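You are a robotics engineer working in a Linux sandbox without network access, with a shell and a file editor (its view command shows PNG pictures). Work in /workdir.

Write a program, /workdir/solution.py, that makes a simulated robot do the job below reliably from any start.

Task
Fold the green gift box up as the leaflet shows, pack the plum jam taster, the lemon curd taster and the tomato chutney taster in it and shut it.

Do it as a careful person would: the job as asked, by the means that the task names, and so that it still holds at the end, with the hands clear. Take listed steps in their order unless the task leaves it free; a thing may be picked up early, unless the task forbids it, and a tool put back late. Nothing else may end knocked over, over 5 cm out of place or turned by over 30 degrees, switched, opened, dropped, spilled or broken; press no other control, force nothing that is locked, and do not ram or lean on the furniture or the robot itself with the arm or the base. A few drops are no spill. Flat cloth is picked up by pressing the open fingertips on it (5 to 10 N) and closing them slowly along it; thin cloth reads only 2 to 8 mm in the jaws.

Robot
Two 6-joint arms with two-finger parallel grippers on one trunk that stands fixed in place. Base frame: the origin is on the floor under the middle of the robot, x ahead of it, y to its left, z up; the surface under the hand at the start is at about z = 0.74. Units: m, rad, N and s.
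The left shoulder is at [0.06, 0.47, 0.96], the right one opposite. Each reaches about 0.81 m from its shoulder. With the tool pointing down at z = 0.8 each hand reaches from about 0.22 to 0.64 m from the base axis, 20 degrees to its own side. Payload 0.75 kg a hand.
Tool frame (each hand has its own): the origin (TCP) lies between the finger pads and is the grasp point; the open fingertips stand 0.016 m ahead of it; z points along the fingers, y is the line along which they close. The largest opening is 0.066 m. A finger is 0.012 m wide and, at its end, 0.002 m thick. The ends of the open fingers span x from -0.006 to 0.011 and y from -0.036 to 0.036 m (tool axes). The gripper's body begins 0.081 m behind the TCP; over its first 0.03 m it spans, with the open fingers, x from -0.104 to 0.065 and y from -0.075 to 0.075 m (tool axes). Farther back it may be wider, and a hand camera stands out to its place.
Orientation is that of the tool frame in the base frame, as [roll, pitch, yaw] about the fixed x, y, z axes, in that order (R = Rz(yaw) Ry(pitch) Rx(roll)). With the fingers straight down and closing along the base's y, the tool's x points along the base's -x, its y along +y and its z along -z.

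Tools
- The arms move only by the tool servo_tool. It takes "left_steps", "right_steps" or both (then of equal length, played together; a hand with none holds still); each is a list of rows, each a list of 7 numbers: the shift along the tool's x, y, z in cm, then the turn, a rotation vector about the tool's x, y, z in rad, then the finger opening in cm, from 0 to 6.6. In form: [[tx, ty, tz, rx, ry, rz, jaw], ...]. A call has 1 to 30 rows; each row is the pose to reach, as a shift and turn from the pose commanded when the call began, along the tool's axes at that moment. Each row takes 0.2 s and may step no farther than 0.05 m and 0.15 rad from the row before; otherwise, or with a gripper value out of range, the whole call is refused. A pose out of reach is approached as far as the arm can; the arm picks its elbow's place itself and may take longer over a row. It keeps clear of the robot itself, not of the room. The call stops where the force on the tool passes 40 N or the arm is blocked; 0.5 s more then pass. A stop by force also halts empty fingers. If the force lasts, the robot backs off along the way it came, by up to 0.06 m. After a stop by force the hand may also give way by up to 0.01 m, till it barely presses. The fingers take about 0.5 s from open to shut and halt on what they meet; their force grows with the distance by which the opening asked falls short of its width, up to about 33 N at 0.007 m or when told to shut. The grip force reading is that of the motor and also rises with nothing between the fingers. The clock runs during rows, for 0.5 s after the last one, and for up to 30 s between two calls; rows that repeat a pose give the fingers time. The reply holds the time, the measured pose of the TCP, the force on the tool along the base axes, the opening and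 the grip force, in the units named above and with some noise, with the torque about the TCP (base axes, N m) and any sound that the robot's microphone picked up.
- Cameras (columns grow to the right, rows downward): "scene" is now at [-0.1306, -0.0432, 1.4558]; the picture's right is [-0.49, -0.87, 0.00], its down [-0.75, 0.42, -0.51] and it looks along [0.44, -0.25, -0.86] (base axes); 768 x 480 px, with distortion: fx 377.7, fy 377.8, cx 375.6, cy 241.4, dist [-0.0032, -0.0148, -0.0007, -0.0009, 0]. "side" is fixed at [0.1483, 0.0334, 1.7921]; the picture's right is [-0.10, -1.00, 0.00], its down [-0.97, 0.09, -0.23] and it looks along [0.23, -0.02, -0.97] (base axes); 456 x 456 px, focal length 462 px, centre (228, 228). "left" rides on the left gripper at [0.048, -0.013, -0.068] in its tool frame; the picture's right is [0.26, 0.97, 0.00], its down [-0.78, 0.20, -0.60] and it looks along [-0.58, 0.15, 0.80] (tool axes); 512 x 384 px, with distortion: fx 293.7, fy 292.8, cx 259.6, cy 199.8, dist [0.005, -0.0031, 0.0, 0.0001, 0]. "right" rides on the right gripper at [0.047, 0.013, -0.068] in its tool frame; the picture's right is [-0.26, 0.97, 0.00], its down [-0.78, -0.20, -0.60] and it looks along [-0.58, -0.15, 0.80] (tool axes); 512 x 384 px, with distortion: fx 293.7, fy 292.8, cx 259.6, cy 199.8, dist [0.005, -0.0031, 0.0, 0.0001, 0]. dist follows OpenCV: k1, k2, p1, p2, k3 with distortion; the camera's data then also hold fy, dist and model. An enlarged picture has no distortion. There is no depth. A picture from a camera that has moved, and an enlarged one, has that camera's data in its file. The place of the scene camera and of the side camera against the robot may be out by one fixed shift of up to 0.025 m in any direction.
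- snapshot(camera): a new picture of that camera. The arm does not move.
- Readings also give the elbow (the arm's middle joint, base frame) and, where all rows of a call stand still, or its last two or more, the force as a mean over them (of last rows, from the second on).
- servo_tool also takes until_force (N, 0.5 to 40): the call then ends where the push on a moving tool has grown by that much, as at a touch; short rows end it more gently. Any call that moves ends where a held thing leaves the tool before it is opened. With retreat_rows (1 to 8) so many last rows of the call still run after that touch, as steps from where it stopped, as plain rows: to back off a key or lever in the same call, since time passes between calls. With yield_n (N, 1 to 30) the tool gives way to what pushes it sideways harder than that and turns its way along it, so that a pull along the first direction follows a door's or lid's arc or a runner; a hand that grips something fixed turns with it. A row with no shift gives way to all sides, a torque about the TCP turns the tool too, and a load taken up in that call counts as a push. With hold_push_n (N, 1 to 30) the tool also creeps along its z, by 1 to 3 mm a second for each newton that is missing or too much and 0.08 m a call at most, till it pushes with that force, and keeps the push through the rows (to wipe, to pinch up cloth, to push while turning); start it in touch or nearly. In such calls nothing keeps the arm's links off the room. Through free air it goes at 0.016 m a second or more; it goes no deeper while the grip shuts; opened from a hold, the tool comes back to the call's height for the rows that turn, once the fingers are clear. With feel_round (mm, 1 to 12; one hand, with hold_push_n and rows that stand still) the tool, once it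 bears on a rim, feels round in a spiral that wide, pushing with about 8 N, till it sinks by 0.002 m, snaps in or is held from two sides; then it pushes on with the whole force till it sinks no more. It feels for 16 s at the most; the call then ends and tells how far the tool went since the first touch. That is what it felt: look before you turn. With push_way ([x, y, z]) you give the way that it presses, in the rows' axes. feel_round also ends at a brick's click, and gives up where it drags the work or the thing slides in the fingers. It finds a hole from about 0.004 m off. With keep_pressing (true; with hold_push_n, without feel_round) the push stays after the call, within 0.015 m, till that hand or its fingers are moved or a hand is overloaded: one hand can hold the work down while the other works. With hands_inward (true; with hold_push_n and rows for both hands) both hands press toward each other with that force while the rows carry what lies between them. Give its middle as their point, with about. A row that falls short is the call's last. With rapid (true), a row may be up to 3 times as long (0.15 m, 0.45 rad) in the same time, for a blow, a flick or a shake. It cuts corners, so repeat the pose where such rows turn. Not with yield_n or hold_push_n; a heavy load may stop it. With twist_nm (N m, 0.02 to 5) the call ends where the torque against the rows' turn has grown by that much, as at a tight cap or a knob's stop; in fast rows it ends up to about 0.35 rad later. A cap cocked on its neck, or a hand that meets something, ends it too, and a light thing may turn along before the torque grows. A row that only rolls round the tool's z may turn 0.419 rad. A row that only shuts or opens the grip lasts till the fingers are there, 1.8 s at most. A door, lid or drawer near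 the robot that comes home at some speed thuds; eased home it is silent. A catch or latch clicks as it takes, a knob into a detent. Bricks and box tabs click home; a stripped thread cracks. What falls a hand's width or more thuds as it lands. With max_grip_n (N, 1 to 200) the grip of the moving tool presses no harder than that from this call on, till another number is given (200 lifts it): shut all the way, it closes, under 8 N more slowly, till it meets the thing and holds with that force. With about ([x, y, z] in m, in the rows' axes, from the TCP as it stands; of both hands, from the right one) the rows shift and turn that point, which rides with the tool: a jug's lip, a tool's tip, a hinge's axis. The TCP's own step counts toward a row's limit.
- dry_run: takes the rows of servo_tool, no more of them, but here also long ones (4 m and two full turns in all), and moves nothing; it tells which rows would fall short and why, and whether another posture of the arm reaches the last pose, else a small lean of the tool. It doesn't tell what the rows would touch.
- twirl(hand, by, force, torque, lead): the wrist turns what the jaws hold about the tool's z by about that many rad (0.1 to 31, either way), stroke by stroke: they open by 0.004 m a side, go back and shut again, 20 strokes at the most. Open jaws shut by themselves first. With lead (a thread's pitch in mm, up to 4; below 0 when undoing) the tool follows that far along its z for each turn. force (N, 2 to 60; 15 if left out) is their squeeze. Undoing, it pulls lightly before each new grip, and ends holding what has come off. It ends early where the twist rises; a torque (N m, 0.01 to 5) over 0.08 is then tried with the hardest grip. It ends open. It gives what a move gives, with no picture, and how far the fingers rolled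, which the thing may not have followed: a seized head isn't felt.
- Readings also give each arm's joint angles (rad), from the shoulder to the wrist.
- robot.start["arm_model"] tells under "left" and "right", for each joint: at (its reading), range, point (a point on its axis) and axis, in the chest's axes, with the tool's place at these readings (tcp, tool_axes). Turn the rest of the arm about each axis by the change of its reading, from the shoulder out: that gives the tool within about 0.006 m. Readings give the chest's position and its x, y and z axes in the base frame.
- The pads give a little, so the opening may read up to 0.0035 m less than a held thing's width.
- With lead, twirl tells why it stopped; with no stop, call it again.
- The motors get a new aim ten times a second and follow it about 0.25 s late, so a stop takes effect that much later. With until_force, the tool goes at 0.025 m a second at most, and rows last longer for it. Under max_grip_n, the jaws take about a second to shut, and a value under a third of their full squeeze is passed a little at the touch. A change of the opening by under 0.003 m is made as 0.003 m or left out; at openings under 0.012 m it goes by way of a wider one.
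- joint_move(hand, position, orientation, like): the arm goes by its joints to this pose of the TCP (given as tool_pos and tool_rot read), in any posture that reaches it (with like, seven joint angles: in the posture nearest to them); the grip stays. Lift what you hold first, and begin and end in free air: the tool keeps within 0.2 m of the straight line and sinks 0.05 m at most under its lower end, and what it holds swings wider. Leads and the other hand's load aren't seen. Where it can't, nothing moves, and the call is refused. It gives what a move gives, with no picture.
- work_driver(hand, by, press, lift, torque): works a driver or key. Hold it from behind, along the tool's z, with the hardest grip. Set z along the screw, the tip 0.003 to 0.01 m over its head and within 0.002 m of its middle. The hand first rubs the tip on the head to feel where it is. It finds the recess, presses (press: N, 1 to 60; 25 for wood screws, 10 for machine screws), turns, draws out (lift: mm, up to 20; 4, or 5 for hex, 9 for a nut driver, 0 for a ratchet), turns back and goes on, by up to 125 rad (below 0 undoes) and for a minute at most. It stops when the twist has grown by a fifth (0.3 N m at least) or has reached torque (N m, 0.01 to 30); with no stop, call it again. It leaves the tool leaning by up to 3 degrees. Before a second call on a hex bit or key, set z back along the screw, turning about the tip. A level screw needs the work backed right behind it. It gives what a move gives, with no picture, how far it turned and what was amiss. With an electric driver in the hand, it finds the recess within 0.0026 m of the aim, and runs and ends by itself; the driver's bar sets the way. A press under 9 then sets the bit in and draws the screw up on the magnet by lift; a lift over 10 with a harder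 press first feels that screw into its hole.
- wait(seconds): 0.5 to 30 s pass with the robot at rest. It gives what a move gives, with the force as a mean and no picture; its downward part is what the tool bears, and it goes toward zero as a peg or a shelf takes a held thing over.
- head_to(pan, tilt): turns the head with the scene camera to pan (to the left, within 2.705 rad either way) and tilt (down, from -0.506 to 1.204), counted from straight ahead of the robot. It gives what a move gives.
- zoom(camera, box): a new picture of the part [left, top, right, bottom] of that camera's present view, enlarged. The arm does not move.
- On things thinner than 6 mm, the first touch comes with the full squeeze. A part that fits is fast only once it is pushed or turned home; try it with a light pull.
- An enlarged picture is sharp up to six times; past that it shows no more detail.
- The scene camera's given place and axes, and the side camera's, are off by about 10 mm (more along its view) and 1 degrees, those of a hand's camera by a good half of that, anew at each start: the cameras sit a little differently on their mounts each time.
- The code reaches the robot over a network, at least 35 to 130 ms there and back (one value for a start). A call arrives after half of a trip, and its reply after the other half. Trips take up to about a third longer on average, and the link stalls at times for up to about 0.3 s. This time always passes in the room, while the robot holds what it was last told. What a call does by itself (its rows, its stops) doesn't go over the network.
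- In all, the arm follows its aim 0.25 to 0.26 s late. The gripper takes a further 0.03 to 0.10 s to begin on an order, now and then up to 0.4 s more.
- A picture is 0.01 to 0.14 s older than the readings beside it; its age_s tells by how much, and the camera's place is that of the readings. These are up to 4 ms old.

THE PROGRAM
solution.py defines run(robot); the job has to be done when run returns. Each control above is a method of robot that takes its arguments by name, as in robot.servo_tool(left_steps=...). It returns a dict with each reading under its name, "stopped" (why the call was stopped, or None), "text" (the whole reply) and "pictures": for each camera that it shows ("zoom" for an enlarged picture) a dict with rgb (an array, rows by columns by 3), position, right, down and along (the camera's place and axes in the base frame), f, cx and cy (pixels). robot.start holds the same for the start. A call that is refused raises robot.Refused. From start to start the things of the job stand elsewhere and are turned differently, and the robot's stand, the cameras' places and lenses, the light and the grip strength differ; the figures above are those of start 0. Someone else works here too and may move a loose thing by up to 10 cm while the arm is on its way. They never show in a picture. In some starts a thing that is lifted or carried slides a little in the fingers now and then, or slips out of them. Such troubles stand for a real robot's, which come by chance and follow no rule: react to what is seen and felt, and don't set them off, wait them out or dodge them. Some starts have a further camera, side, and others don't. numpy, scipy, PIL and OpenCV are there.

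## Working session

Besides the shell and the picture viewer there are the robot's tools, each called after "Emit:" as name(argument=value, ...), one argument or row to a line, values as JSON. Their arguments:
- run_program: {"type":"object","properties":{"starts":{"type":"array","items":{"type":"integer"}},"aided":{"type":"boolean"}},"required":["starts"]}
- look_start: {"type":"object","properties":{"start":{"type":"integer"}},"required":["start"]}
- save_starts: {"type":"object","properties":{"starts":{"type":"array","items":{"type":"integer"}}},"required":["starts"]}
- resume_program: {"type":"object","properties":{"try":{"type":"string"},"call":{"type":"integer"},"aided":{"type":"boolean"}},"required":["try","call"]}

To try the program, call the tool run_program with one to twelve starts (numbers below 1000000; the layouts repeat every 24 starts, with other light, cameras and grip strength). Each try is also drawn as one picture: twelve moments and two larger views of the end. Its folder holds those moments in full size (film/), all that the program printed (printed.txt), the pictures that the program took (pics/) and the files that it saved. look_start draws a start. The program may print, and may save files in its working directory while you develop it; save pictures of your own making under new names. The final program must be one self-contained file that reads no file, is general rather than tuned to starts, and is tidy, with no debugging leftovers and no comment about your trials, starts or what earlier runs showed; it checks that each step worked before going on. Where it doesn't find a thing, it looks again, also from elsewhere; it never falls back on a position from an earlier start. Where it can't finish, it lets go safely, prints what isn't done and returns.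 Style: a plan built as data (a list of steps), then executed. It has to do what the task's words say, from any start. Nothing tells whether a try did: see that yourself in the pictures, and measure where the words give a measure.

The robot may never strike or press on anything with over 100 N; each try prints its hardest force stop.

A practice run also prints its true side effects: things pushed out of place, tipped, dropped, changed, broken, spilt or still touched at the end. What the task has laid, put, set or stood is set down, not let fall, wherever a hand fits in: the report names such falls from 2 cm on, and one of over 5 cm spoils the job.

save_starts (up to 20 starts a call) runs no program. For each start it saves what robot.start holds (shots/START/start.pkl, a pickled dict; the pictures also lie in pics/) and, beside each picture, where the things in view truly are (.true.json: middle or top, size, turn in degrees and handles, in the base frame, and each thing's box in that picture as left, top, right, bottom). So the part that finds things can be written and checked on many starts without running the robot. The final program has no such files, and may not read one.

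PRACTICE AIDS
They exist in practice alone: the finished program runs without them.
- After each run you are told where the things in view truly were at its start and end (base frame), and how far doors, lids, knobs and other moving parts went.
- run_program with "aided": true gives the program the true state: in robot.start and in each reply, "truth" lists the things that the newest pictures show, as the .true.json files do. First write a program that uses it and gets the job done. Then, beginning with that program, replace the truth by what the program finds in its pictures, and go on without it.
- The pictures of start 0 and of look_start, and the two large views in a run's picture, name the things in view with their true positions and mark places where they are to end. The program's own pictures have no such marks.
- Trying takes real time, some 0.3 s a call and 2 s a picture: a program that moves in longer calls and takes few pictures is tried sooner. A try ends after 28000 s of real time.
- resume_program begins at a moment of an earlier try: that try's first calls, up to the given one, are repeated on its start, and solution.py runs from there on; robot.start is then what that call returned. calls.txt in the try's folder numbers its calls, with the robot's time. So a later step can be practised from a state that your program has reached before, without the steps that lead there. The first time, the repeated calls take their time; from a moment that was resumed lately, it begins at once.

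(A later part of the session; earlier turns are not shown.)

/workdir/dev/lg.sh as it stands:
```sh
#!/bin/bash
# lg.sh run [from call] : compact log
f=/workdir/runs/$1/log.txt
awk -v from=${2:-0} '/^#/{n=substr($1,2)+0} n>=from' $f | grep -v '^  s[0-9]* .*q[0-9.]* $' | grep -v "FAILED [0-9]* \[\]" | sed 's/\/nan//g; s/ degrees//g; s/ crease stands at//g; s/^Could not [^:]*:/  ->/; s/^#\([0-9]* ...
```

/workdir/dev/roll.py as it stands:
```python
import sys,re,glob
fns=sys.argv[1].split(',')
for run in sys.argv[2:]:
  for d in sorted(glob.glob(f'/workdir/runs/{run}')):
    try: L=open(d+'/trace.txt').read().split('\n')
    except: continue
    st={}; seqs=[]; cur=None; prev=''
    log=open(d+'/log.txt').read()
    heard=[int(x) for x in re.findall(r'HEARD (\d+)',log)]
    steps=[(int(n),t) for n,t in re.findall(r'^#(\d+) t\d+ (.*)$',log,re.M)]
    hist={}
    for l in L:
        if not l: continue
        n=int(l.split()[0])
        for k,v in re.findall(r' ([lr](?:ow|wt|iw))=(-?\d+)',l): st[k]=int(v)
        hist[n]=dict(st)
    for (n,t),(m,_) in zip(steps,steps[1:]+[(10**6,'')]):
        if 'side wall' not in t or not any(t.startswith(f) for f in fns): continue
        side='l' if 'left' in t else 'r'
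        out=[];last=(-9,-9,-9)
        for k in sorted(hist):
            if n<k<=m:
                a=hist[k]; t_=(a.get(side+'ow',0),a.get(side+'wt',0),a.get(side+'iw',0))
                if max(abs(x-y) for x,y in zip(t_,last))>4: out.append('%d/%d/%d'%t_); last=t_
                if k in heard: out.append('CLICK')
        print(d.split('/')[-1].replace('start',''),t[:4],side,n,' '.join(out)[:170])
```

Emit:
run_program(
  starts=[5,0,2,6,15,17],
  aided=true,
)

```text
start 5: the program ran to its end; ended at 1447 s after 954 calls; force stops 0; side effects: none; picture: runs/103_start5/film.png
truly, at the start (base frame, m): green gift box middle [0.329, 0.187, 0.741], turned -66.0 degrees; plum jam taster middle [0.514, -0.2, 0.764], turned 92.0 degrees; green gift box inside top [0.333, 0.188, 0.743], turned -66.0 degrees; lemon curd taster middle [0.451, -0.202, 0.764], turned 92.0 degrees; tomato chutney taster middle [0.388, -0.204, 0.764], turned 92.0 degrees; green gift box back wall middle [0.41, 0.223, 0.741], turned to -0.0 degrees (shut 90.0, open 0.0); green gift box right back ear middle [0.456, 0.118, 0.741], turned to 0.0 degrees (shut 90.0, open 0.0); green gift box right outer wall middle [0.381, 0.072, 0.741], turned to -0.0 degrees (shut 90.0, open 0.0); green gift box front wall middle [0.248, 0.15, 0.741], turned to 0.0 degrees (shut 90.0, open 0.0); green gift box left back ear middle [0.362, 0.328, 0.741], turned to 0.0 degrees (shut 90.0, open 0.0); green gift box lid middle [0.49, 0.259, 0.741], turned to -0.0 degrees (shut 90.0, open 0.0); green gift box left outer wall middle [0.277, 0.302, 0.741], turned to -0.0 degrees (shut 90.0, open 0.0); green gift box right wall top middle [0.396, 0.039, 0.741], turned to 0.0 degrees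 (shut 90.0, open 0.0); green gift box right lid wing middle [0.534, 0.163, 0.741], turned to 0.0 degrees (shut 90.0, open 0.0); green gift box right front ear middle [0.296, 0.046, 0.741], turned to -0.0 degrees (shut 90.0, open 0.0); green gift box left wall top middle [0.262, 0.334, 0.741], turned to 0.0 degrees (shut 90.0, open 0.0)
truly, at the end (base frame, m): green gift box middle [0.337, 0.102, 0.741], turned -88.0 degrees; plum jam taster middle [0.367, 0.103, 0.762], turned 94.0 degrees; green gift box inside top [0.341, 0.102, 0.743], turned -88.0 degrees; lemon curd taster middle [0.322, 0.132, 0.762], turned 89.0 degrees; tomato chutney taster middle [0.329, 0.07, 0.762], turned 87.0 degrees; green gift box left wall top middle [0.334, 0.192, 0.806], turned to 92.4 degrees (shut 90.0, open 0.0); green gift box left outer wall middle [0.334, 0.195, 0.774], turned to 89.6 degrees (shut 90.0, open 0.0); green gift box left front ear middle [0.303, 0.191, 0.773], turned to 89.5 degrees (shut 90.0, open 0.0); green gift box left inner wall middle [0.335, 0.188, 0.774], turned to 87.0 degrees (shut 90.0, open 0.0); green gift box left back ear middle [0.365, 0.193, 0.772], turned to 89.5 degrees (shut 90.0, open 0.0); green gift box left lid wing middle [0.336, 0.18, 0.781], turned to 99.3 degrees (shut 90.0, open 0.0)
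truly, parts that move: green gift box back wall turns from 90 (shut) to 0 (open) degrees: -0 at the start, -0 to 132.1 on the way, 91.1 at the end; green gift box right back ear turns from 90 (shut) to 0 (open) degrees: 0 at the start, 0 to 150.5 on the way, 89.5 at the end; green gift box right outer wall turns from 90 (shut) to 0 (open) degrees: -0 at the start, -0 to 90.5 on the way, 89.6 at the end; green gift box front wall turns from 90 (shut) to 0 (open) degrees: 0 at the start, 0 to 147.4 on the way, 89.2 at the end; green gift box left back ear turns from 90 (shut) to 0 (open) degrees: 0 at the start, -2 to 157.4 on the way, 89.5 at the end; green gift box lid turns from 90 (shut) to 0 (open) degrees: -0 at the start, -2.6 to 91.2 on the way, 91.1 at the end; green gift box left outer wall turns from 90 (shut) to 0 (open) degrees: -0 at the start, -0 to 90.5 on the way, 89.6 at the end; green gift box right wall top turns from 90 (shut) to 0 (open) degrees: 0 at the start, 0 to 99.6 on the way, 92.8 at the end
DONE 954 1446.7

start 0: the program ran to its end; ended at 1598 s after 1075 calls; force stops 0; side effects: none; picture: runs/103_start0/film.png
truly, at the start (base frame, m): green gift box middle [0.322, 0.047, 0.741], turned -105.0 degrees; plum jam taster middle [0.404, -0.336, 0.764], turned 13.0 degrees; green gift box inside top [0.326, 0.046, 0.743], turned -105.0 degrees; lemon curd taster middle [0.39, -0.274, 0.764], turned 13.0 degrees; tomato chutney taster middle [0.376, -0.213, 0.764], turned 13.0 degrees; green gift box back wall middle [0.408, 0.024, 0.741], turned to -0.0 degrees (shut 90.0, open 0.0); green gift box right back ear middle [0.377, -0.087, 0.741], turned to 0.0 degrees (shut 90.0, open 0.0); green gift box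 right outer wall middle [0.29, -0.075, 0.741], turned to -0.0 degrees (shut 90.0, open 0.0); taster tray middle [0.39, -0.274, 0.746], turned 13.0 degrees; green gift box right wall top middle [0.281, -0.11, 0.741], turned to 0.0 degrees (shut 90.0, open 0.0); green gift box front wall middle [0.236, 0.069, 0.741], turned to 0.0 degrees (shut 90.0, open 0.0); green gift box lid middle [0.493, 0.002, 0.741], turned to -0.0 degrees (shut 90.0, open 0.0); green gift box right front ear middle [0.208, -0.042, 0.741], turned to -0.0 degrees (shut 90.0, open 0.0); green gift box right lid wing middle [0.466, -0.1, 0.741], turned to 0.0 degrees (shut 90.0, open 0.0); green gift box right inner wall middle [0.272, -0.144, 0.741], turned to 0.0 degrees (shut 90.0, open 0.0); green gift box left back ear middle [0.436, 0.136, 0.741], turned to 0.0 degrees (shut 90.0, open 0.0)
truly, at the end (base frame, m): green gift box middle [0.337, 0.1, 0.741], turned -90.0 degrees; plum jam taster middle [0.37, 0.104, 0.762], turned 76.0 degrees; green gift box inside top [0.341, 0.1, 0.743], turned -90.0 degrees; lemon curd taster middle [0.324, 0.132, 0.762], turned 63.0 degrees; tomato chutney taster middle [0.341, 0.067, 0.762], turned 13.0 degrees; taster tray middle [0.39, -0.274, 0.746], turned 13.0 degrees; green gift box left wall top middle [0.336, 0.19, 0.807], turned to 87.9 degrees (shut 90.0, open 0.0); green gift box left outer wall middle [0.336, 0.194, 0.774], turned to 89.6 degrees (shut 90.0, open 0.0); green gift box left front ear middle [0.305, 0.19, 0.773], turned to 89.5 degrees (shut 90.0, open 0.0); green gift box left inner wall middle [0.336, 0.186, 0.775], turned to 91.5 degrees (shut 90.0, open 0.0); green gift box left back ear middle [0.367, 0.19, 0.772],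 turned to 89.5 degrees (shut 90.0, open 0.0); green gift box left lid wing middle [0.338, 0.179, 0.781], turned to 98.4 degrees (shut 90.0, open 0.0)
truly, parts that move: green gift box back wall turns from 90 (shut) to 0 (open) degrees: -0 at the start, -0 to 132.7 on the way, 91.1 at the end; green gift box right back ear turns from 90 (shut) to 0 (open) degrees: 0 at the start, 0 to 146.8 on the way, 89.5 at the end; green gift box right outer wall turns from 90 (shut) to 0 (open) degrees: -0 at the start, -0 to 90.4 on the way, 89.6 at the end; green gift box right wall top turns from 90 (shut) to 0 (open) degrees: 0 at the start, 0 to 98.9 on the way, 81.2 at the end; green gift box front wall turns from 90 (shut) to 0 (open) degrees: 0 at the start, 0 to 146.8 on the way, 89.2 at the end; green gift box lid turns from 90 (shut) to 0 (open) degrees: -0 at the start, -2.1 to 91.3 on the way, 91.1 at the end; green gift box right front ear turns from 90 (shut) to 0 (open) degrees: -0 at the start, -27.9 to 157.1 on the way, 89.5 at the end; green gift box right lid wing turns from 90 (shut) to 0 (open) degrees: 0 at the start, -0.8 to 167.5 on the way, 98.2 at the end
DONE 1075 1597.4

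start 2: the program ran to its end; ended at 1531 s after 1025 calls; force stops 0; side effects: none; picture: runs/103_start2/film.png
truly, at the start (base frame, m): green gift box middle [0.369, -0.008, 0.741], turned -120.0 degrees; plum jam taster middle [0.401, -0.341, 0.764], turned 73.0 degrees; green gift box inside top [0.373, -0.01, 0.743], turned -120.0 degrees; lemon curd taster middle [0.341, -0.323, 0.764], turned 73.0 degrees; tomato chutney taster middle [0.28, -0.305, 0.764], turned 73.0 degrees; green gift box front wall middle [0.292, 0.036, 0.741], turned to 0.0 degrees (shut 90.0, open 0.0); taster tray middle [0.341, -0.323, 0.746], turned 73.0 degrees; green gift box back wall middle [0.446, -0.053, 0.741], turned to -0.0 degrees (shut 90.0, open 0.0); green gift box left outer wall middle [0.432, 0.101, 0.741], turned to -0.0 degrees (shut 90.0, open 0.0); green gift box left front ear middle [0.35, 0.135, 0.741], turned to -0.0 degrees (shut 90.0, open 0.0); green gift box right outer wall middle [0.306, -0.118, 0.741], turned to -0.0 degrees (shut 90.0, open 0.0); green gift box right front ear middle [0.236, -0.064, 0.741], turned to -0.0 degrees (shut 90.0, open 0.0); green gift box left wall top middle [0.45, 0.132, 0.741], turned to 0.0 degrees (shut 90.0, open 0.0); green gift box left back ear middle [0.502, 0.048, 0.741], turned to 0.0 degrees (shut 90.0, open 0.0); green gift box right back ear middle [0.388, -0.152, 0.741], turned to 0.0 degrees (shut 90.0, open 0.0); green gift box right wall top middle [0.289, -0.149, 0.741], turned to 0.0 degrees (shut 90.0, open 0.0)
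truly, at the end (base frame, m): green gift box middle [0.332, 0.095, 0.741], turned -88.0 degrees; plum jam taster middle [0.364, 0.102, 0.762], turned 90.0 degrees; green gift box inside top [0.336, 0.095, 0.743], turned -88.0 degrees; lemon curd taster middle [0.321, 0.124, 0.762], turned 82.0 degrees; tomato chutney taster middle [0.342, 0.062, 0.762], turned 140.0 degrees; taster tray middle [0.341, -0.323, 0.746], turned 73.0 degrees; green gift box left wall top middle [0.33, 0.185, 0.807], turned to 82.4 degrees (shut 90.0, open 0.0); green gift box left outer wall middle [0.33, 0.189, 0.774], turned to 89.6 degrees (shut 90.0, open 0.0); green gift box left inner wall middle [0.33, 0.181, 0.775], turned to 96.9 degrees (shut 90.0, open 0.0); green gift box left front ear middle [0.298, 0.184, 0.773], turned to 89.5 degrees (shut 90.0, open 0.0); green gift box left back ear middle [0.361, 0.186, 0.772], turned to 89.5 degrees (shut 90.0, open 0.0); green gift box left lid wing middle [0.331, 0.174, 0.78], turned to 97.3 degrees (shut 90.0, open 0.0)
truly, parts that move: green gift box front wall turns from 90 (shut) to 0 (open) degrees: 0 at the start, 0 to 146.8 on the way, 89.3 at the end; green gift box back wall turns from 90 (shut) to 0 (open) degrees: -0 at the start, -0 to 132.1 on the way, 91.1 at the end; green gift box left outer wall turns from 90 (shut) to 0 (open) degrees: -0 at the start, -0 to 90.4 on the way, 89.6 at the end; green gift box left front ear turns from 90 (shut) to 0 (open) degrees: -0 at the start, -27.9 to 159 on the way, 89.5 at the end; green gift box right outer wall turns from 90 (shut) to 0 (open) degrees: -0 at the start, -0 to 90.4 on the way, 89.6 at the end; green gift box right front ear turns from 90 (shut) to 0 (open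) degrees: -0 at the start, -27.9 to 156.4 on the way, 89.7 at the end; green gift box left wall top turns from 90 (shut) to 0 (open) degrees: 0 at the start, 0 to 99.5 on the way, 82.4 at the end; green gift box left back ear turns from 90 (shut) to 0 (open) degrees: 0 at the start, -1.8 to 146.8 on the way, 89.5 at the end
DONE 1025 1531.4

start 6: the program ran to its end; ended at 1630 s after 1068 calls; force stops 0; side effects: none; picture: runs/103_start6/film.png
truly, at the start (base frame, m): green gift box middle [0.403, 0.189, 0.741], turned -62.0 degrees; plum jam taster middle [0.619, -0.212, 0.764], turned 63.0 degrees; green gift box inside top [0.406, 0.191, 0.743], turned -62.0 degrees; lemon curd taster middle [0.563, -0.183, 0.764], turned 63.0 degrees; tomato chutney taster middle [0.507, -0.154, 0.764], turned 63.0 degrees; green gift box back wall middle [0.482, 0.231, 0.741], turned to -0.0 degrees (shut 90.0, open 0.0); green gift box left outer wall middle [0.344, 0.301, 0.741], turned to -0.0 degrees (shut 90.0, open 0.0); green gift box front wall middle [0.324, 0.148, 0.741], turned to 0.0 degrees (shut 90.0, open 0.0); green gift box left back ear middle [0.427, 0.332, 0.741], turned to 0.0 degrees (shut 90.0, open 0.0); green gift box right back ear middle [0.534, 0.128, 0.741], turned to 0.0 degrees (shut 90.0, open 0.0); green gift box right outer wall middle [0.462, 0.078, 0.741], turned to -0.0 degrees (shut 90.0, open 0.0); green gift box lid middle [0.559, 0.271, 0.741], turned to -0.0 degrees (shut 90.0, open 0.0); green gift box left wall top middle [0.327, 0.332, 0.741], turned to 0.0 degrees (shut 90.0, open 0.0); green gift box left front ear middle [0.272, 0.25, 0.741], turned to -0.0 degrees (shut 90.0, open 0.0);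 green gift box right front ear middle [0.379, 0.046, 0.741], turned to -0.0 degrees (shut 90.0, open 0.0); green gift box left lid wing middle [0.51, 0.365, 0.741], turned to 0.0 degrees (shut 90.0, open 0.0)
truly, at the end (base frame, m): green gift box middle [0.334, 0.096, 0.741], turned -89.0 degrees; plum jam taster middle [0.367, 0.101, 0.762], turned 75.0 degrees; green gift box inside top [0.338, 0.096, 0.743], turned -89.0 degrees; lemon curd taster middle [0.321, 0.127, 0.762], turned 66.0 degrees; tomato chutney taster middle [0.338, 0.066, 0.762], turned 67.0 degrees; green gift box left wall top middle [0.332, 0.186, 0.807], turned to 82.7 degrees (shut 90.0, open 0.0); green gift box left outer wall middle [0.332, 0.19, 0.774], turned to 89.6 degrees (shut 90.0, open 0.0); green gift box left front ear middle [0.3, 0.186, 0.773], turned to 89.5 degrees (shut 90.0, open 0.0); green gift box left inner wall middle [0.332, 0.183, 0.775], turned to 96.6 degrees (shut 90.0, open 0.0); green gift box left back ear middle [0.363, 0.187, 0.772], turned to 89.5 degrees (shut 90.0, open 0.0); green gift box left lid wing middle [0.333, 0.175, 0.782], turned to 97.6 degrees (shut 90.0, open 0.0)
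truly, parts that move: green gift box back wall turns from 90 (shut) to 0 (open) degrees: -0 at the start, -0 to 131.6 on the way, 91 at the end; green gift box left outer wall turns from 90 (shut) to 0 (open) degrees: -0 at the start, -0 to 90.5 on the way, 89.6 at the end; green gift box front wall turns from 90 (shut) to 0 (open) degrees: 0 at the start, 0 to 146 on the way, 89.4 at the end; green gift box left back ear turns from 90 (shut) to 0 (open) degrees: 0 at the start, -2.2 to 145.1 on the way, 89.5 at the end; green gift box right back ear turns from 90 (shut) to 0 (open) degrees: 0 at the start, 0 to 149.1 on the way, 89.5 at the end; green gift box right outer wall turns from 90 (shut) to 0 (open) degrees: -0 at the start, -0 to 90.6 on the way, 89.6 at the end; green gift box lid turns from 90 (shut) to 0 (open) degrees: -0 at the start, -1.8 to 90.1 on the way, 90 at the end; green gift box left wall top turns from 90 (shut) to 0 (open) degrees: 0 at the start, 0 to 99.2 on the way, 82.7 at the end
DONE 1068 1630.4

start 15: the program ran to its end; ended at 1335 s after 840 calls; force stops 0; side effects: none; picture: runs/103_start15/film.png
truly, at the start (base frame, m): green gift box middle [0.275, -0.005, 0.741], turned -116.0 degrees; plum jam taster middle [0.41, -0.322, 0.764], turned 72.0 degrees; green gift box inside top [0.278, -0.006, 0.743], turned -116.0 degrees; lemon curd taster middle [0.35, -0.303, 0.764], turned 72.0 degrees; tomato chutney taster middle [0.29, -0.284, 0.764], turned 72.0 degrees; green gift box back wall middle [0.355, -0.044, 0.741], turned to -0.0 degrees (shut 90.0, open 0.0); green gift box right outer wall middle [0.219, -0.118, 0.741], turned to -0.0 degrees (shut 90.0, open 0.0); green gift box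 front wall middle [0.195, 0.035, 0.741], turned to 0.0 degrees (shut 90.0, open 0.0); green gift box right back ear middle [0.302, -0.147, 0.741], turned to 0.0 degrees (shut 90.0, open 0.0); green gift box right wall top middle [0.203, -0.15, 0.741], turned to 0.0 degrees (shut 90.0, open 0.0); green gift box left outer wall middle [0.331, 0.108, 0.741], turned to -0.0 degrees (shut 90.0, open 0.0); green gift box left back ear middle [0.404, 0.06, 0.741], turned to 0.0 degrees (shut 90.0, open 0.0); green gift box lid middle [0.433, -0.083, 0.741], turned to -0.0 degrees (shut 90.0, open 0.0); green gift box right inner wall middle [0.187, -0.181, 0.741], turned to 0.0 degrees (shut 90.0, open 0.0); green gift box right lid wing middle [0.386, -0.178, 0.741], turned to 0.0 degrees (shut 90.0, open 0.0); green gift box left front ear middle [0.247, 0.137, 0.741], turned to -0.0 degrees (shut 90.0, open 0.0)
truly, at the end (base frame, m): green gift box middle [0.349, 0.105, 0.741], turned -51.0 degrees; plum jam taster middle [0.366, 0.119, 0.762], turned 118.0 degrees; green gift box inside top [0.352, 0.107, 0.743], turned -51.0 degrees; lemon curd taster middle [0.319, 0.118, 0.762], turned 111.0 degrees; tomato chutney taster middle [0.29, -0.284, 0.764], turned 72.0 degrees; green gift box left lid wing middle [0.327, 0.223, 0.862], turned to 1.2 degrees (shut 90.0, open 0.0); taster tray middle [0.35, -0.303, 0.746], turned 72.0 degrees; green gift box tuck flap middle [0.395, 0.142, 0.945], turned to 0.0 degrees (shut 90.0, open 0.0); green gift box left wall top middle [0.292, 0.175, 0.806], turned to 91.7 degrees (shut 90.0, open 0.0); green gift box lid middle [0.394, 0.141, 0.861], turned to -0.2 degrees (shut 90.0, open 0.0); green gift box left back ear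 middle [0.317, 0.195, 0.773], turned to 89.5 degrees (shut 90.0, open 0.0); green gift box left outer wall middle [0.29, 0.177, 0.774], turned to 89.6 degrees (shut 90.0, open 0.0); green gift box left inner wall middle [0.295, 0.172, 0.774], turned to 87.7 degrees (shut 90.0, open 0.0); green gift box left front ear middle [0.268, 0.155, 0.773], turned to 89.5 degrees (shut 90.0, open 0.0)
truly, parts that move: green gift box back wall turns from 90 (shut) to 0 (open) degrees: -0 at the start, -0 to 130.7 on the way, 89.4 at the end; green gift box right outer wall turns from 90 (shut) to 0 (open) degrees: -0 at the start, -0 to 90.5 on the way, 89.6 at the end; green gift box front wall turns from 90 (shut) to 0 (open) degrees: 0 at the start, 0 to 147.1 on the way, 89.4 at the end; green gift box right back ear turns from 90 (shut) to 0 (open) degrees: 0 at the start, -0.6 to 146.1 on the way, 89.5 at the end; green gift box right wall top turns from 90 (shut) to 0 (open) degrees: 0 at the start, -1 to 98.9 on the way, 93.6 at the end; green gift box left outer wall turns from 90 (shut) to 0 (open) degrees: -0 at the start, -0 to 90.4 on the way, 89.6 at the end; green gift box left back ear turns from 90 (shut) to 0 (open) degrees: 0 at the start, -1.8 to 172 on the way, 89.5 at the end; green gift box lid turns from 90 (shut) to 0 (open) degrees: -0 at the start, -2.2 to 2.3 on the way, -0.2 at the end
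UNDONE 840 1334.9 pack the tomato chutney

start 17: the program ran to its end; ended at 1477 s after 961 calls; force stops 0; side effects: none; picture: runs/103_start17/film.png
truly, at the start (base frame, m): green gift box middle [0.381, 0.233, 0.741], turned -92.0 degrees; plum jam taster middle [0.49, -0.208, 0.764], turned 13.0 degrees; green gift box inside top [0.385, 0.233, 0.743], turned -92.0 degrees; lemon curd taster middle [0.476, -0.147, 0.764], turned 13.0 degrees; tomato chutney taster middle [0.461, -0.085, 0.764], turned 13.0 degrees; green gift box right front ear middle [0.289, 0.122, 0.741], turned to -0.0 degrees (shut 90.0, open 0.0); green gift box right outer wall middle [0.376, 0.108, 0.741], turned to -0.0 degrees (shut 90.0, open 0.0); green gift box front wall middle [0.293, 0.237, 0.741], turned to 0.0 degrees (shut 90.0, open 0.0); green gift box right wall top middle [0.375, 0.072, 0.741], turned to 0.0 degrees (shut 90.0, open 0.0); green gift box right inner wall middle [0.373, 0.037, 0.741], turned to 0.0 degrees (shut 90.0, open 0.0); green gift box right back ear middle [0.464, 0.115, 0.741], turned to 0.0 degrees (shut 90.0, open 0.0); green gift box back wall middle [0.47, 0.23, 0.741], turned to -0.0 degrees (shut 90.0, open 0.0); green gift box left front ear middle [0.298, 0.352, 0.741], turned to -0.0 degrees (shut 90.0, open 0.0); taster tray middle [0.476, -0.147, 0.746], turned 13.0 degrees; green gift box left outer wall middle [0.386, 0.359, 0.741], turned to -0.0 degrees (shut 90.0, open 0.0); green gift box right lid wing middle [0.554, 0.121, 0.741], turned to 0.0 degrees (shut 90.0, open 0.0)
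truly, at the end (base frame, m): green gift box middle [0.342, 0.101, 0.741], turned -86.0 degrees; plum jam taster middle [0.374, 0.106, 0.762], turned 81.0 degrees; green gift box inside top [0.346, 0.101, 0.743], turned -86.0 degrees; lemon curd taster middle [0.328, 0.134, 0.762], turned 72.0 degrees; tomato chutney taster middle [0.341, 0.067, 0.762], turned 10.0 degrees; green gift box left wall top middle [0.336, 0.191, 0.807], turned to 82.8 degrees (shut 90.0, open 0.0); green gift box left outer wall middle [0.336, 0.194, 0.774], turned to 89.6 degrees (shut 90.0, open 0.0); green gift box left inner wall middle [0.336, 0.187, 0.775], turned to 96.5 degrees (shut 90.0, open 0.0); green gift box left back ear middle [0.367, 0.193, 0.772], turned to 89.5 degrees (shut 90.0, open 0.0); green gift box left front ear middle [0.304, 0.189, 0.773], turned to 89.5 degrees (shut 90.0, open 0.0); green gift box left lid wing middle [0.338, 0.179, 0.78], turned to 98.7 degrees (shut 90.0, open 0.0)
truly, parts that move: green gift box right front ear turns from 90 (shut) to 0 (open) degrees: -0 at the start, -33.4 to 160.8 on the way, 89.5 at the end; green gift box right outer wall turns from 90 (shut) to 0 (open) degrees: -0 at the start, -0 to 90.4 on the way, 89.6 at the end; green gift box front wall turns from 90 (shut) to 0 (open) degrees: 0 at the start, 0 to 148.5 on the way, 89.3 at the end; green gift box right wall top turns from 90 (shut) to 0 (open) degrees: 0 at the start, 0 to 99 on the way, 81.6 at the end; green gift box right inner wall turns from 90 (shut) to 0 (open) degrees: 0 at the start, -0.1 to 108.6 on the way, 97.7 at the end; green gift box right back ear turns from 90 (shut) to 0 (open) degrees: 0 at the start, 0 to 148 on the way, 89.5 at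 the end; green gift box back wall turns from 90 (shut) to 0 (open) degrees: -0 at the start, -0 to 131.2 on the way, 91.1 at the end; green gift box left front ear turns from 90 (shut) to 0 (open) degrees: -0 at the start, -34.3 to 158.1 on the way, 89.5 at the end
DONE 961 1476.9
```

```bash
cd /workdir; for s in 5 0 2 6 15 17; do echo "== $s"; dev/lg.sh 103_start$s | grep -v "^#[0-9]* [a-z ]*$" | head -40; done
```

```text
== 5
  cal [330, 222, 182, 168, 143, 155, 189, 186, 206, 247, 100] [-2.5  2.   0. ] 0.3
  jars {'p': [-2, 4], 'l': [-2, 4], 't': [-2, 4]} {}
  cal [348, 211, 189, 181, 177, 147, 185, 210, 207, 252, 96] [-3.1  1.1  0. ] -0.2
  jars {'p': [-2, 4], 'l': [-2, 4], 't': [-2, 4]} {}
  s174 err[-4  2]0 q0.69 lbe=22/22 bw=-0/0
  s198 err[-4  1]1 q0.60 lbe=19/7 bw=72/74
  s245 err[-4  1]-0 q0.74 fw=1/1 lfe=19
  s257 err[-5  0]0 q0.75 fw=52/51 lfe=14
  s277 err[-5  1]0 q0.66 rfe=-1/-14 fw=88/88 rlw=-8/-0
  s301 err[-4  1]0 q0.68 rfe=-1/-14 lfe=96/94 rlw=-9/-0
  s327 err[-5  1]0 q0.67 rfe=0/-14 lbe=95/94 rlw=-9/-1
  s334 err[-4  1]-0 q0.66 rfe=-1/-14
  s383 err[-4  0]-0 q0.79 rfe=95/93
  s417 err[-4  1]-0 q0.73 rbe=89/89
  s441 err[-5  0]0 q0.76 row=1/0 riw=6 rwt=6
  s460 err[-5  0]0 q0.71 row=48/45
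  HEARD 535 click, click
  s554 err[-3  2]-0 q0.78 rwt=90/93 row=90 riw=90
  s591 err[-4  1]1 q0.72 liw=7 lwt=7 low=1
  s611 err[-4  1]1 q0.72 low=47
  STOP 639 row 3 (left hand): slid
  STOP 644 row 3 (left hand): slid
  HEARD 645 click, click
  s664 err[-5  0]0 q0.64 liw=90/86 low=90/90 lwt=90
  jars {'l': [-2, 4], 't': [-2, 4]} {'p': [24, -2, 22]}
  jars {'t': [-2, 4]} {'l': [-17, 30, 22], 'p': [24, -2, 22]}
  jars {} {'t': [-17, -31, 22], 'l': [-17, 30, 22], 'p': [24, -2, 22]}
  s817 err[-5  2]0 q0.63 tf=75/78
  s844 err[2 3]-0 q0.53 llw=80
  -> left wing 80.
  s847 err[-3  3]-0 q0.77 llw=81/80 tf=76/78
#847 fold left wing (try 2)
  s868 err[3 2]0 q0.55 llw=100
  s908 err[-2  2]-0 q0.77 rlw=100
  s951 err[-3  1]0 q0.47 l=95/91
== 0
  cal [334, 209, 258, 210, 225, 98, 276, 190, 168, 151, 189] [-4.5 -0.4  0. ] 0.1
  jars {'p': [-5, 2], 'l': [-4, 2], 't': [-4, 2]} {}
  cal [397, 199, 189, 179, 187, 121, 197, 217, 194, 229, 94] [-1.6  0.8  0. ] -0.1
  jars {'p': [-2, 4], 'l': [-2, 3], 't': [-1, 3]} {}
  s173 err[-2  1]0 q0.80 bw=0/0 lbe=22/22
  s204 err[-2  0]-0 q0.70 bw=74/75 lbe=18/6
  s255 err[-3  0]0 q0.75 fw=1/0 lfe=20
  s266 err[-2  0]0 q0.78 fw=52/51 lfe=14
  s289 err[-2  0]-0 q0.69 fw=87/87 rfe=-1/-13
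  s323 err[-3  0]-0 q0.69 lfe=93/92 rfe=-2/-13
  s354 err[-2  0]-0 q0.59 rfe=-2/-13 lbe=94/93
  s361 err[-2  0]0 q0.54 rfe=-2/-13
  s379 err[-2  0]-0 q0.57 rfe=-2/-13
  s387 err[-2  0]-0 q0.66 rfe=-2/-13
  s424 err[-2  0]-0 q0.71 rfe=92/90
  s459 err[-2  0]-0 q0.68 rbe=86/85
  s484 err[-3  0]-0 q0.69 riw=-5 rwt=6 row=-0
  -> right inner -5, right top 6, right outer -0.
  s487 err[-2  0]0 q0.63 rbe=86 riw=-4 rwt=5 row=-0
#487 lift rim of right side wall (try 2)
  s526 err[-2  0]-0 q0.69 row=0/0 riw=3 rwt=9
  s548 err[-2  0]-0 q0.65 row=47/46
  STOP 617 row 3 (right hand): slid
  HEARD 626 click, click
  s641 err[-2  1]-0 q0.76 rwt=90/81 row=90 riw=90
  s646 err[-2  1]-0 q0.77 riw=90/98 rwt=90/81
  s659 err[-2  1]-1 q0.77 riw=90/98 rwt=90/81
  s684 err[-2  1]0 q0.71 riw=90/98 rwt=90/81 liw=10 lwt=4 low=1
  s707 err[-2  1]0 q0.77 riw=90/98 rwt=90/81 low=47
  STOP 736 row 3 (left hand): slid
  STOP 741 row 3 (left hand): slid
  HEARD 741 click, click
  s761 err[-3  0]0 q0.63 riw=90/98 rwt=90/81 low=90/90 liw=90/92 lwt=90
  s768 err[-3  1]0 q0.74 rwt=90/81
  STOP 801 row 7 (right hand): slid
  FAILED 803 ['pack_jar:1996', 'carry_jar:1975', 'move:747', 'send:733']
  -> a move was stopped in row 7 (right hand): held thing left tool; commanded pose is now measured one.
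  s807 err[-1  2]-0 q0.79 low=90/90 lwt=90/87 liw=90/92
#807 pack plum jam (try 2)
  s824 err[-1  2]-0 q0.80 riw=90/98 rwt=90/81
== 2
  cal [373, 184, 227, 186, 192, 99, 258, 183, 181, 141, 196] [3.3 3.6 0. ] 0.3
  jars {'p': [7, 3], 'l': [7, 3], 't': [7, 3]} {}
  cal [349, 217, 186, 177, 216, 126, 191, 208, 194, 241, 93] [3.7 2.7 0. ] 0.0
  jars {'p': [10, 5], 'l': [9, 5], 't': [9, 5]} {}
  s176 err[4 2]0 q0.73 bw=0/0 lbe=23/23
  s210 err[3 3]1 q0.72 bw=73/75 lbe=19/8
  s265 err[3 3]0 q0.82 fw=1/0 lfe=21
  s276 err[3 3]1 q0.84 fw=52/51 lfe=15
  s301 err[4 3]1 q0.74 fw=88/87 rfe=-2/-13
  s331 err[4 2]1 q0.76 lfe=94/94 rfe=-2/-13
  s362 err[4 3]1 q0.76 rfe=-1/-13 lbe=88/87
  s369 err[3 2]0 q0.76 rfe=-2/-13
  s384 err[4 3]1 q0.61 rfe=-2/-13
  s390 err[3 3]1 q0.78 rfe=-2/-13
  s420 err[3 4]1 q0.88 rfe=95/93
  s463 err[3 4]1 q0.83 rbe=86/85
  s491 err[3 4]1 q0.83 row=1/0 riw=5 rwt=8
  s505 err[3 4]1 q0.79 row=47/46
  STOP 582 row 3 (right hand): slid
  HEARD 591 click, click
  s605 err[4 4]1 q0.82 rwt=90/89 row=90 riw=90
  s645 err[4 3]0 q0.78 liw=10 lwt=4 low=2
  s672 err[4 3]0 q0.78 low=48
  STOP 697 row 2 (left hand): slid
  STOP 701 row 1 (left hand): slid
  STOP 707 row 3 (left hand): slid
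  STOP 722 row 3 (left hand): slid
  STOP 726 row 3 (left hand): slid
  HEARD 734 click, click
  s748 err[4 3]0 q0.67 low=90/90 liw=90/98 lwt=90
  s752 err[4 3]1 q0.71 lwt=90/81 liw=90/98
  s755 err[4 4]1 q0.74 lwt=90/81 liw=90/98
  s768 err[6 0]1 q0.86 liw=90/98
  s769 err[7 0]1 q0.84 liw=90/98
  s784 err[ 6 -1]1 q0.81 liw=90/98
  jars {'l': [9, 5], 't': [9, 5]} {'p': [27, 2, 22]}
  s799 err[6 0]1 q0.85 liw=90/98
  s815 err[7 0]1 q0.82 liw=90/98
  jars {'t': [9, 5]} {'p': [27, 2, 22], 'l': [-16, 30, 22]}
  s830 err[6 0]1 q0.84 liw=90/98
== 6
  s8 err[-7 15]1 q0.60 bw=8/-0
  cal [387, 238, 225, 170, 164, 146, 190, 182, 204, 223, 105] [ 3.4 -1.6  0. ] -0.2
  jars {'p': [5, 3], 'l': [5, 3], 't': [5, 3]} {}
  cal [319, 177, 175, 178, 192, 108, 184, 182, 177, 208, 99] [4.6 1.1 0. ] -0.2
  jars {'p': [7, 4], 'l': [6, 5], 't': [6, 4]} {}
  s178 err[4 1]-0 q0.61 lbe=20/20 bw=-0/0
  s208 err[4 2]-0 q0.55 lbe=16/7 bw=73/75
  s255 err[3 1]0 q0.74 fw=1/0 lfe=21
  s266 err[3 1]0 q0.74 fw=52/51 lfe=14
  s285 err[2 1]0 q0.64 fw=87/86 rfe=0/-12
  s312 err[3 1]0 q0.65 lfe=96/94 rfe=-0/-12
  s341 err[3 1]0 q0.65 lbe=87/85 rfe=-1/-12
  s348 err[4 1]1 q0.60 rfe=-1/-12
  s365 err[4 2]0 q0.70 rfe=-2/-12
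  s410 err[3 2]0 q0.80 rfe=96/93
  s458 err[4 2]0 q0.76 rbe=87/88
  s484 err[3 2]1 q0.75 row=2/1 riw=13 rwt=1
  s499 err[3 3]-0 q0.74 row=48/46
  STOP 561 row 2 (right hand): slid
  STOP 568 row 3 (right hand): slid
  HEARD 574 click, click
  s592 err[6 3]0 q0.59 rwt=90/82 row=90 riw=90
  s634 err[4 2]0 q0.57 liw=15 lwt=3 low=1
  s649 err[5 2]0 q0.62 low=46
  STOP 687 row 2 (left hand): slid
  STOP 694 row 3 (left hand): slid
  HEARD 703 click, click
  s718 err[6 1]-0 q0.58 low=90/90 liw=90/98 lwt=90
  jars {'l': [6, 5], 't': [6, 4]} {'p': [25, 1, 22]}
  jars {'t': [6, 4]} {'l': [-14, 31, 22], 'p': [25, 1, 22]}
  jars {} {'l': [-14, 31, 22], 'p': [25, 1, 22], 't': [-14, -30, 22]}
  s875 err[4 2]1 q0.49 tf=75/80
  s902 err[10  3]1 q0.46 llw=77
  -> left wing 77.
  s905 err[7 3]1 q0.64 llw=78/77 tf=77/80
#905 fold left wing (try 2)
  s931 err[9 2]1 q0.42 llw=98
  s972 err[6 3]-0 q0.63 rlw=86
  -> right wing 86.
  s975 err[5 3]-0 q0.67 llw=98/98 rlw=85
== 15
  cal [289, 160, 180, 205, 186, 95, 201, 182, 164, 108, 117] [-5.4 -4.8  0. ] -0.4
  jars {'p': [-7, -1], 'l': [-7, -1], 't': [-7, 0]} {}
  station shift [-8.  0.] 0
  cal [367, 201, 184, 192, 201, 116, 165, 202, 197, 238, 81] [-6.5 -1.5  0. ] -0.0
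  jars {'p': [-4, 1], 'l': [-5, 2], 't': [-5, 2]} {}
  s175 err[-7 -2]0 q0.75 bw=1/0 lbe=23/22
  s206 err[-7 -2]1 q0.69 bw=72/74 lbe=19/6
  s221 err[-7 -2]0 q0.75 lbe=15/6
  s257 err[-7 -2]1 q0.79 fw=0/0 lfe=20
  s268 err[-7 -1]0 q0.84 fw=52/51 lfe=14
  s296 err[-7 -1]0 q0.70 fw=88/88 rfe=-1/-13
  s322 err[-7 -1]0 q0.73 lfe=96/96 rfe=-2/-13
  s348 err[-7 -1]-0 q0.67 lbe=91/89 rfe=-1/-13
  s355 err[-7 -2]0 q0.65 rfe=-1/-13
  s414 err[-6 -3]-0 q0.79 rfe=95/93
  s452 err[-6 -2]1 q0.73 rbe=87/86
  s472 err[-6 -3]0 q0.75 row=-0/1 riw=-9 rwt=8
  -> right inner -9, right top 8, right outer -0.
  s475 err[-7 -2]0 q0.69 rbe=87 riw=-9 rwt=8 row=0
#475 lift rim of right side wall (try 2)
  s514 err[-6 -2]0 q0.71 row=1/0 riw=5 rwt=5
  s526 err[-7 -2]0 q0.68 row=47/44
  STOP 589 row 3 (right hand): slid
  STOP 593 row 3 (right hand): slid
  HEARD 612 click, click
  s626 err[-5  0]0 q0.62 rwt=90/94 row=90 riw=90
  s663 err[-6 -1]-0 q0.66 liw=7 lwt=1 low=6
  s686 err[-6 -1]-0 q0.70 low=48
  STOP 712 row 2 (left hand): slid
  STOP 721 row 3 (left hand): slid
  HEARD 721 click, click
  s742 err[-6 -2]0 q0.56 low=90/90 liw=90/87 lwt=90
  jars {'l': [-5, 2], 't': [-5, 2]} {'p': [23, 0, 22]}
  jars {'t': [-5, 2]} {'l': [-15, 29, 22], 'p': [22, 0, 22]}
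  FAILED 815 ['pack_jar:1996', 'carry_jar:1973', 'grasp_jar:1942']
  -> tomato chutney is not under hand.
#819 pack tomato chutney (try 2)
  FAILED 825 ['pack_jar:1996', 'carry_jar:1973', 'grasp_jar:1942']
  -> tomato chutney is not under hand.
#829 pack tomato chutney (try 3)
== 17
  cal [399, 235, 214, 190, 185, 123, 197, 217, 202, 248, 99] [-8.1  1.9  0. ] -0.1
  jars {'p': [-6, 5], 'l': [-7, 5], 't': [-6, 4]} {}
  cal [396, 213, 213, 205, 208, 141, 187, 207, 193, 243, 99] [-7.9  1.9  0. ] -0.2
  jars {'p': [-5, 5], 'l': [-6, 5], 't': [-6, 4]} {}
  s149 err[-8  1]0 q0.82 lbe=22/21 bw=-0/0
  s179 err[-8  1]0 q0.75 lbe=16/7 bw=74/74
  s227 err[-8  2]-0 q0.77 fw=-1/0 lfe=18
  s238 err[-7  2]1 q0.81 fw=51/51 lfe=13
  s260 err[-8  1]1 q0.58 rfe=2/-16 fw=89/88
  s283 err[-8  2]1 q0.64 rfe=2/-16 lfe=93/93
  s309 err[-9  2]1 q0.67 rfe=-0/-16 lbe=91/90
  s316 err[-8  2]-0 q0.70 rfe=-2/-16
  s329 err[-9  1]0 q0.68 fw=81/89
  s331 err[-9  1]0 q0.60 rfe=-3/-16 fw=81/89
  s340 err[-8  0]0 q0.72 rfe=-8/-16
  s373 err[-8  1]0 q0.85 rfe=101/95
  s409 err[-8  0]1 q0.83 rfe=100/86 rbe=84/82
  s438 err[-8  0]-0 q0.82 rfe=100/86 row=0/0 riw=2 rwt=8
  s459 err[-9  1]-0 q0.80 rfe=98/88 row=45/43
  s465 err[-9  1]-0 q0.68 rfe=98/88
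  HEARD 529 click, click
  s542 err[-7  3]-0 q0.81 rwt=90/81 row=90 riw=90
  s546 err[-7  3]-0 q0.73 riw=90/98 rwt=90/81
  s558 err[-7  2]-0 q0.78 riw=90/98 rwt=90/81
  s582 err[-7  3]1 q0.77 riw=90/98 liw=2 lwt=8 low=1
  s606 err[-8  3]1 q0.76 riw=90/98 low=46
  STOP 643 row 3 (left hand): slid
  STOP 644 ft hand): slid
  HEARD 644 click, click
  s663 err[-7  2]0 q0.75 riw=90/98 liw=90/98 low=90/90 lwt=90
  s666 err[-8  2]0 q0.77 liw=90/98 lwt=90/81
  s669 err[-8  2]0 q0.79 liw=90/98 lwt=90/81
  s700 err[-4  8]0 q0.76 riw=90/98
  jars {'l': [-6, 5], 't': [-6, 4]} {'p': [24, 3, 22]}
  jars {'t': [-6, 4]} {'p': [24, 3, 22], 'l': [-14, 35, 22]}
  s762 err[-5  7]0 q0.84 riw=90/98
  jars {} {'p': [24, 3, 22], 'l': [-14, 35, 22], 't': [-18, -30, 22]}
  s793 err[-7  3]1 q0.74 riw=90/98
  s797 err[-6  4]0 q0.80 riw=90/98
  s811 err[-7  3]1 q0.70 riw=90/98 tf=78
```

```bash
cd /workdir && python3 dev/roll.py lift,raise,roll '103*'
```

```text
103_0 lift r 459 0/0/0 0/8/8 0/0/1
103_0 lift r 487 0/0/1 0/9/9 0/1/1 6/15/23 6/4/9 0/4/9
103_0 rais r 526 0/4/9 6/12/18 16/21/27 45/19/24 69/15/19 81/13/17 83/8/12 46/8/12
103_0 roll r 548 46/8/12 61/8/12 80/8/12 90/19/19 90/60/21 90/77/21 90/96/24 90/98/34 90/98/42 90/98/51 90/98/60 90/92/72 90/69/108 90/81/99 CLICK
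103_0 lift l 641 0/0/0 0/10/10 0/1/1 10/18/21 10/6/8
103_0 rais l 684 10/6/8 0/6/8 6/14/16 17/28/25 44/28/22 65/24/18 80/24/18 82/20/10
103_0 roll l 707 82/12/10 46/12/10 60/12/10 77/12/10 90/24/15 90/59/19 90/83/19 90/76/17 90/99/22 90/99/37 90/99/42 90/99/53 90/99/60 90/92/71 90/80/99 CLICK 90/85/94
103_15 lift r 452 0/0/0
103_15 lift r 475 1/0/0 1/7/9 1/1/3 11/19/17 11/7/5 0/7/5
103_15 rais r 514 0/7/5 4/17/14 14/32/19 41/31/17 65/26/14 78/26/14 80/14/7 44/14/7
103_15 roll r 526 44/14/7 60/14/7 78/14/7 90/29/11 90/63/14 90/87/14 90/81/14 90/98/20 90/98/42 90/98/53 90/98/64 90/80/88 90/70/109 90/77/104 CLICK 90/80/99 90/95/86
103_15 lift l 626 0/0/0 0/11/10 0/1/1 18/14/13 18/3/2
103_15 rais l 663 18/3/2 7/3/2 13/8/6 8/15/13 23/23/18 48/19/14 72/17/12 85/16/12 85/16/6
103_15 roll l 686 85/9/6 47/9/6 60/9/6 79/9/6 90/18/10 90/53/15 90/79/15 90/98/12 90/98/32 90/98/41 90/98/50 90/98/60 90/87/78 90/80/99 CLICK 90/91/88
103_17 lift r 409 0/0/0 2/7/6 0/1/1 12/19/16 0/7/5
103_17 rais r 438 0/7/5 3/18/14 11/34/20 41/34/17 63/29/15 77/29/15 79/16/7 43/16/7
103_17 roll r 459 43/16/7 62/16/7 78/18/7 90/32/12 90/54/16 90/79/16 90/98/18 89/98/41 90/98/52 90/98/59 90/96/66 90/73/98 90/72/109 90/81/99 CLICK
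103_17 lift l 542 0/0/0 0/10/10 0/1/1 13/19/15 14/7/1
103_17 rais l 582 14/7/1 0/7/1 3/18/11 0/24/15 15/40/15 39/37/12 64/33/10 76/31/10 79/29/4
103_17 roll l 606 79/18/4 44/18/4 59/18/4 76/18/4 90/29/6 90/57/10 90/86/10 90/81/10 88/99/18 88/99/35 88/99/42 88/99/52 88/99/62 88/90/74 88/80/100 CLICK
103_2 lift r 463 0/0/0 0/8/8 0/1/1 10/15/26 10/4/10 0/4/10
103_2 rais r 491 0/4/10 7/10/18 20/18/28 46/18/25 69/13/20 82/13/20 84/6/12 46/6/12
103_2 roll r 505 46/6/12 62/6/12 79/6/12 90/18/22 90/48/24 90/53/24 90/70/22 90/98/22 90/99/30 90/99/37 90/99/50 90/99/60 90/95/68 90/83/84 90/75/97 90/77/85 90/79/90 90/69/108 90/81/100 
103_2 lift l 605 0/0/0 0/10/10 0/1/1 0/7/6 11/20/20 11/8/8
103_2 rais l 645 11/8/8 0/8/8 8/15/14 18/31/23 23/27/19 44/27/19 68/25/17 81/22/15 83/22/9
103_2 roll l 672 83/13/9 46/13/9 62/13/9 79/13/9 90/27/16 90/50/20 90/68/20 90/91/18 90/100/30 90/100/39 90/100/51 90/100/60 90/96/66 90/91/73 90/74/97 90/78/91 90/72/108 90/81/99 CLICK
103_5 lift r 417 0/0/0 3/5/4 0/9/9 0/1/1 10/17/21 10/6/8 0/6/8
103_5 rais r 441 0/6/8 3/15/19 16/26/25 43/24/22 65/20/18 80/20/18 82/11/10 45/11/10
103_5 roll r 460 45/11/10 62/11/10 80/11/10 90/27/18 90/53/20 90/75/20 90/98/21 90/100/32 90/100/38 90/100/43 90/100/49 90/100/61 90/92/71 90/71/109 90/78/102 CLICK 90/94/86
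103_5 lift l 554 0/0/0 0/9/9 0/1/1 11/18/20 11/7/8
103_5 rais l 591 11/7/8 0/7/8 6/14/16 17/27/24 46/24/20 67/20/18 82/20/18 84/18/10
103_5 roll l 611 84/11/10 46/11/10 59/11/10 77/11/10 90/23/15 90/63/18 90/88/18 90/82/16 90/99/23 90/99/17 90/99/41 90/99/54 90/99/61 90/88/77 90/80/99 CLICK 90/95/86
103_6 lift r 458 1/0/0 1/8/8 1/1/1 6/13/33 1/2/15
103_6 rais r 484 1/2/15 8/8/24 20/14/33 45/14/33 69/10/27 83/10/25 83/3/16 46/3/16
103_6 roll r 499 46/3/16 62/3/16 80/3/16 90/15/28 90/20/28 90/44/32 90/67/30 90/96/28 90/88/26 90/99/34 90/99/39 90/99/51 90/99/60 90/93/70 90/72/100 90/82/100 CLICK
103_6 lift l 592 0/0/0 0/10/10 0/1/1 8/16/28 8/5/12
103_6 rais l 634 8/5/12 1/5/12 8/10/20 19/21/34 44/21/32 67/18/28 80/18/28 80/16/16
103_6 roll l 649 80/8/16 45/8/16 61/8/16 78/8/16 90/19/24 90/46/32 90/66/32 90/97/28 90/98/39 90/98/54 90/98/60 90/94/70 90/70/104 90/81/100 CLICK
```

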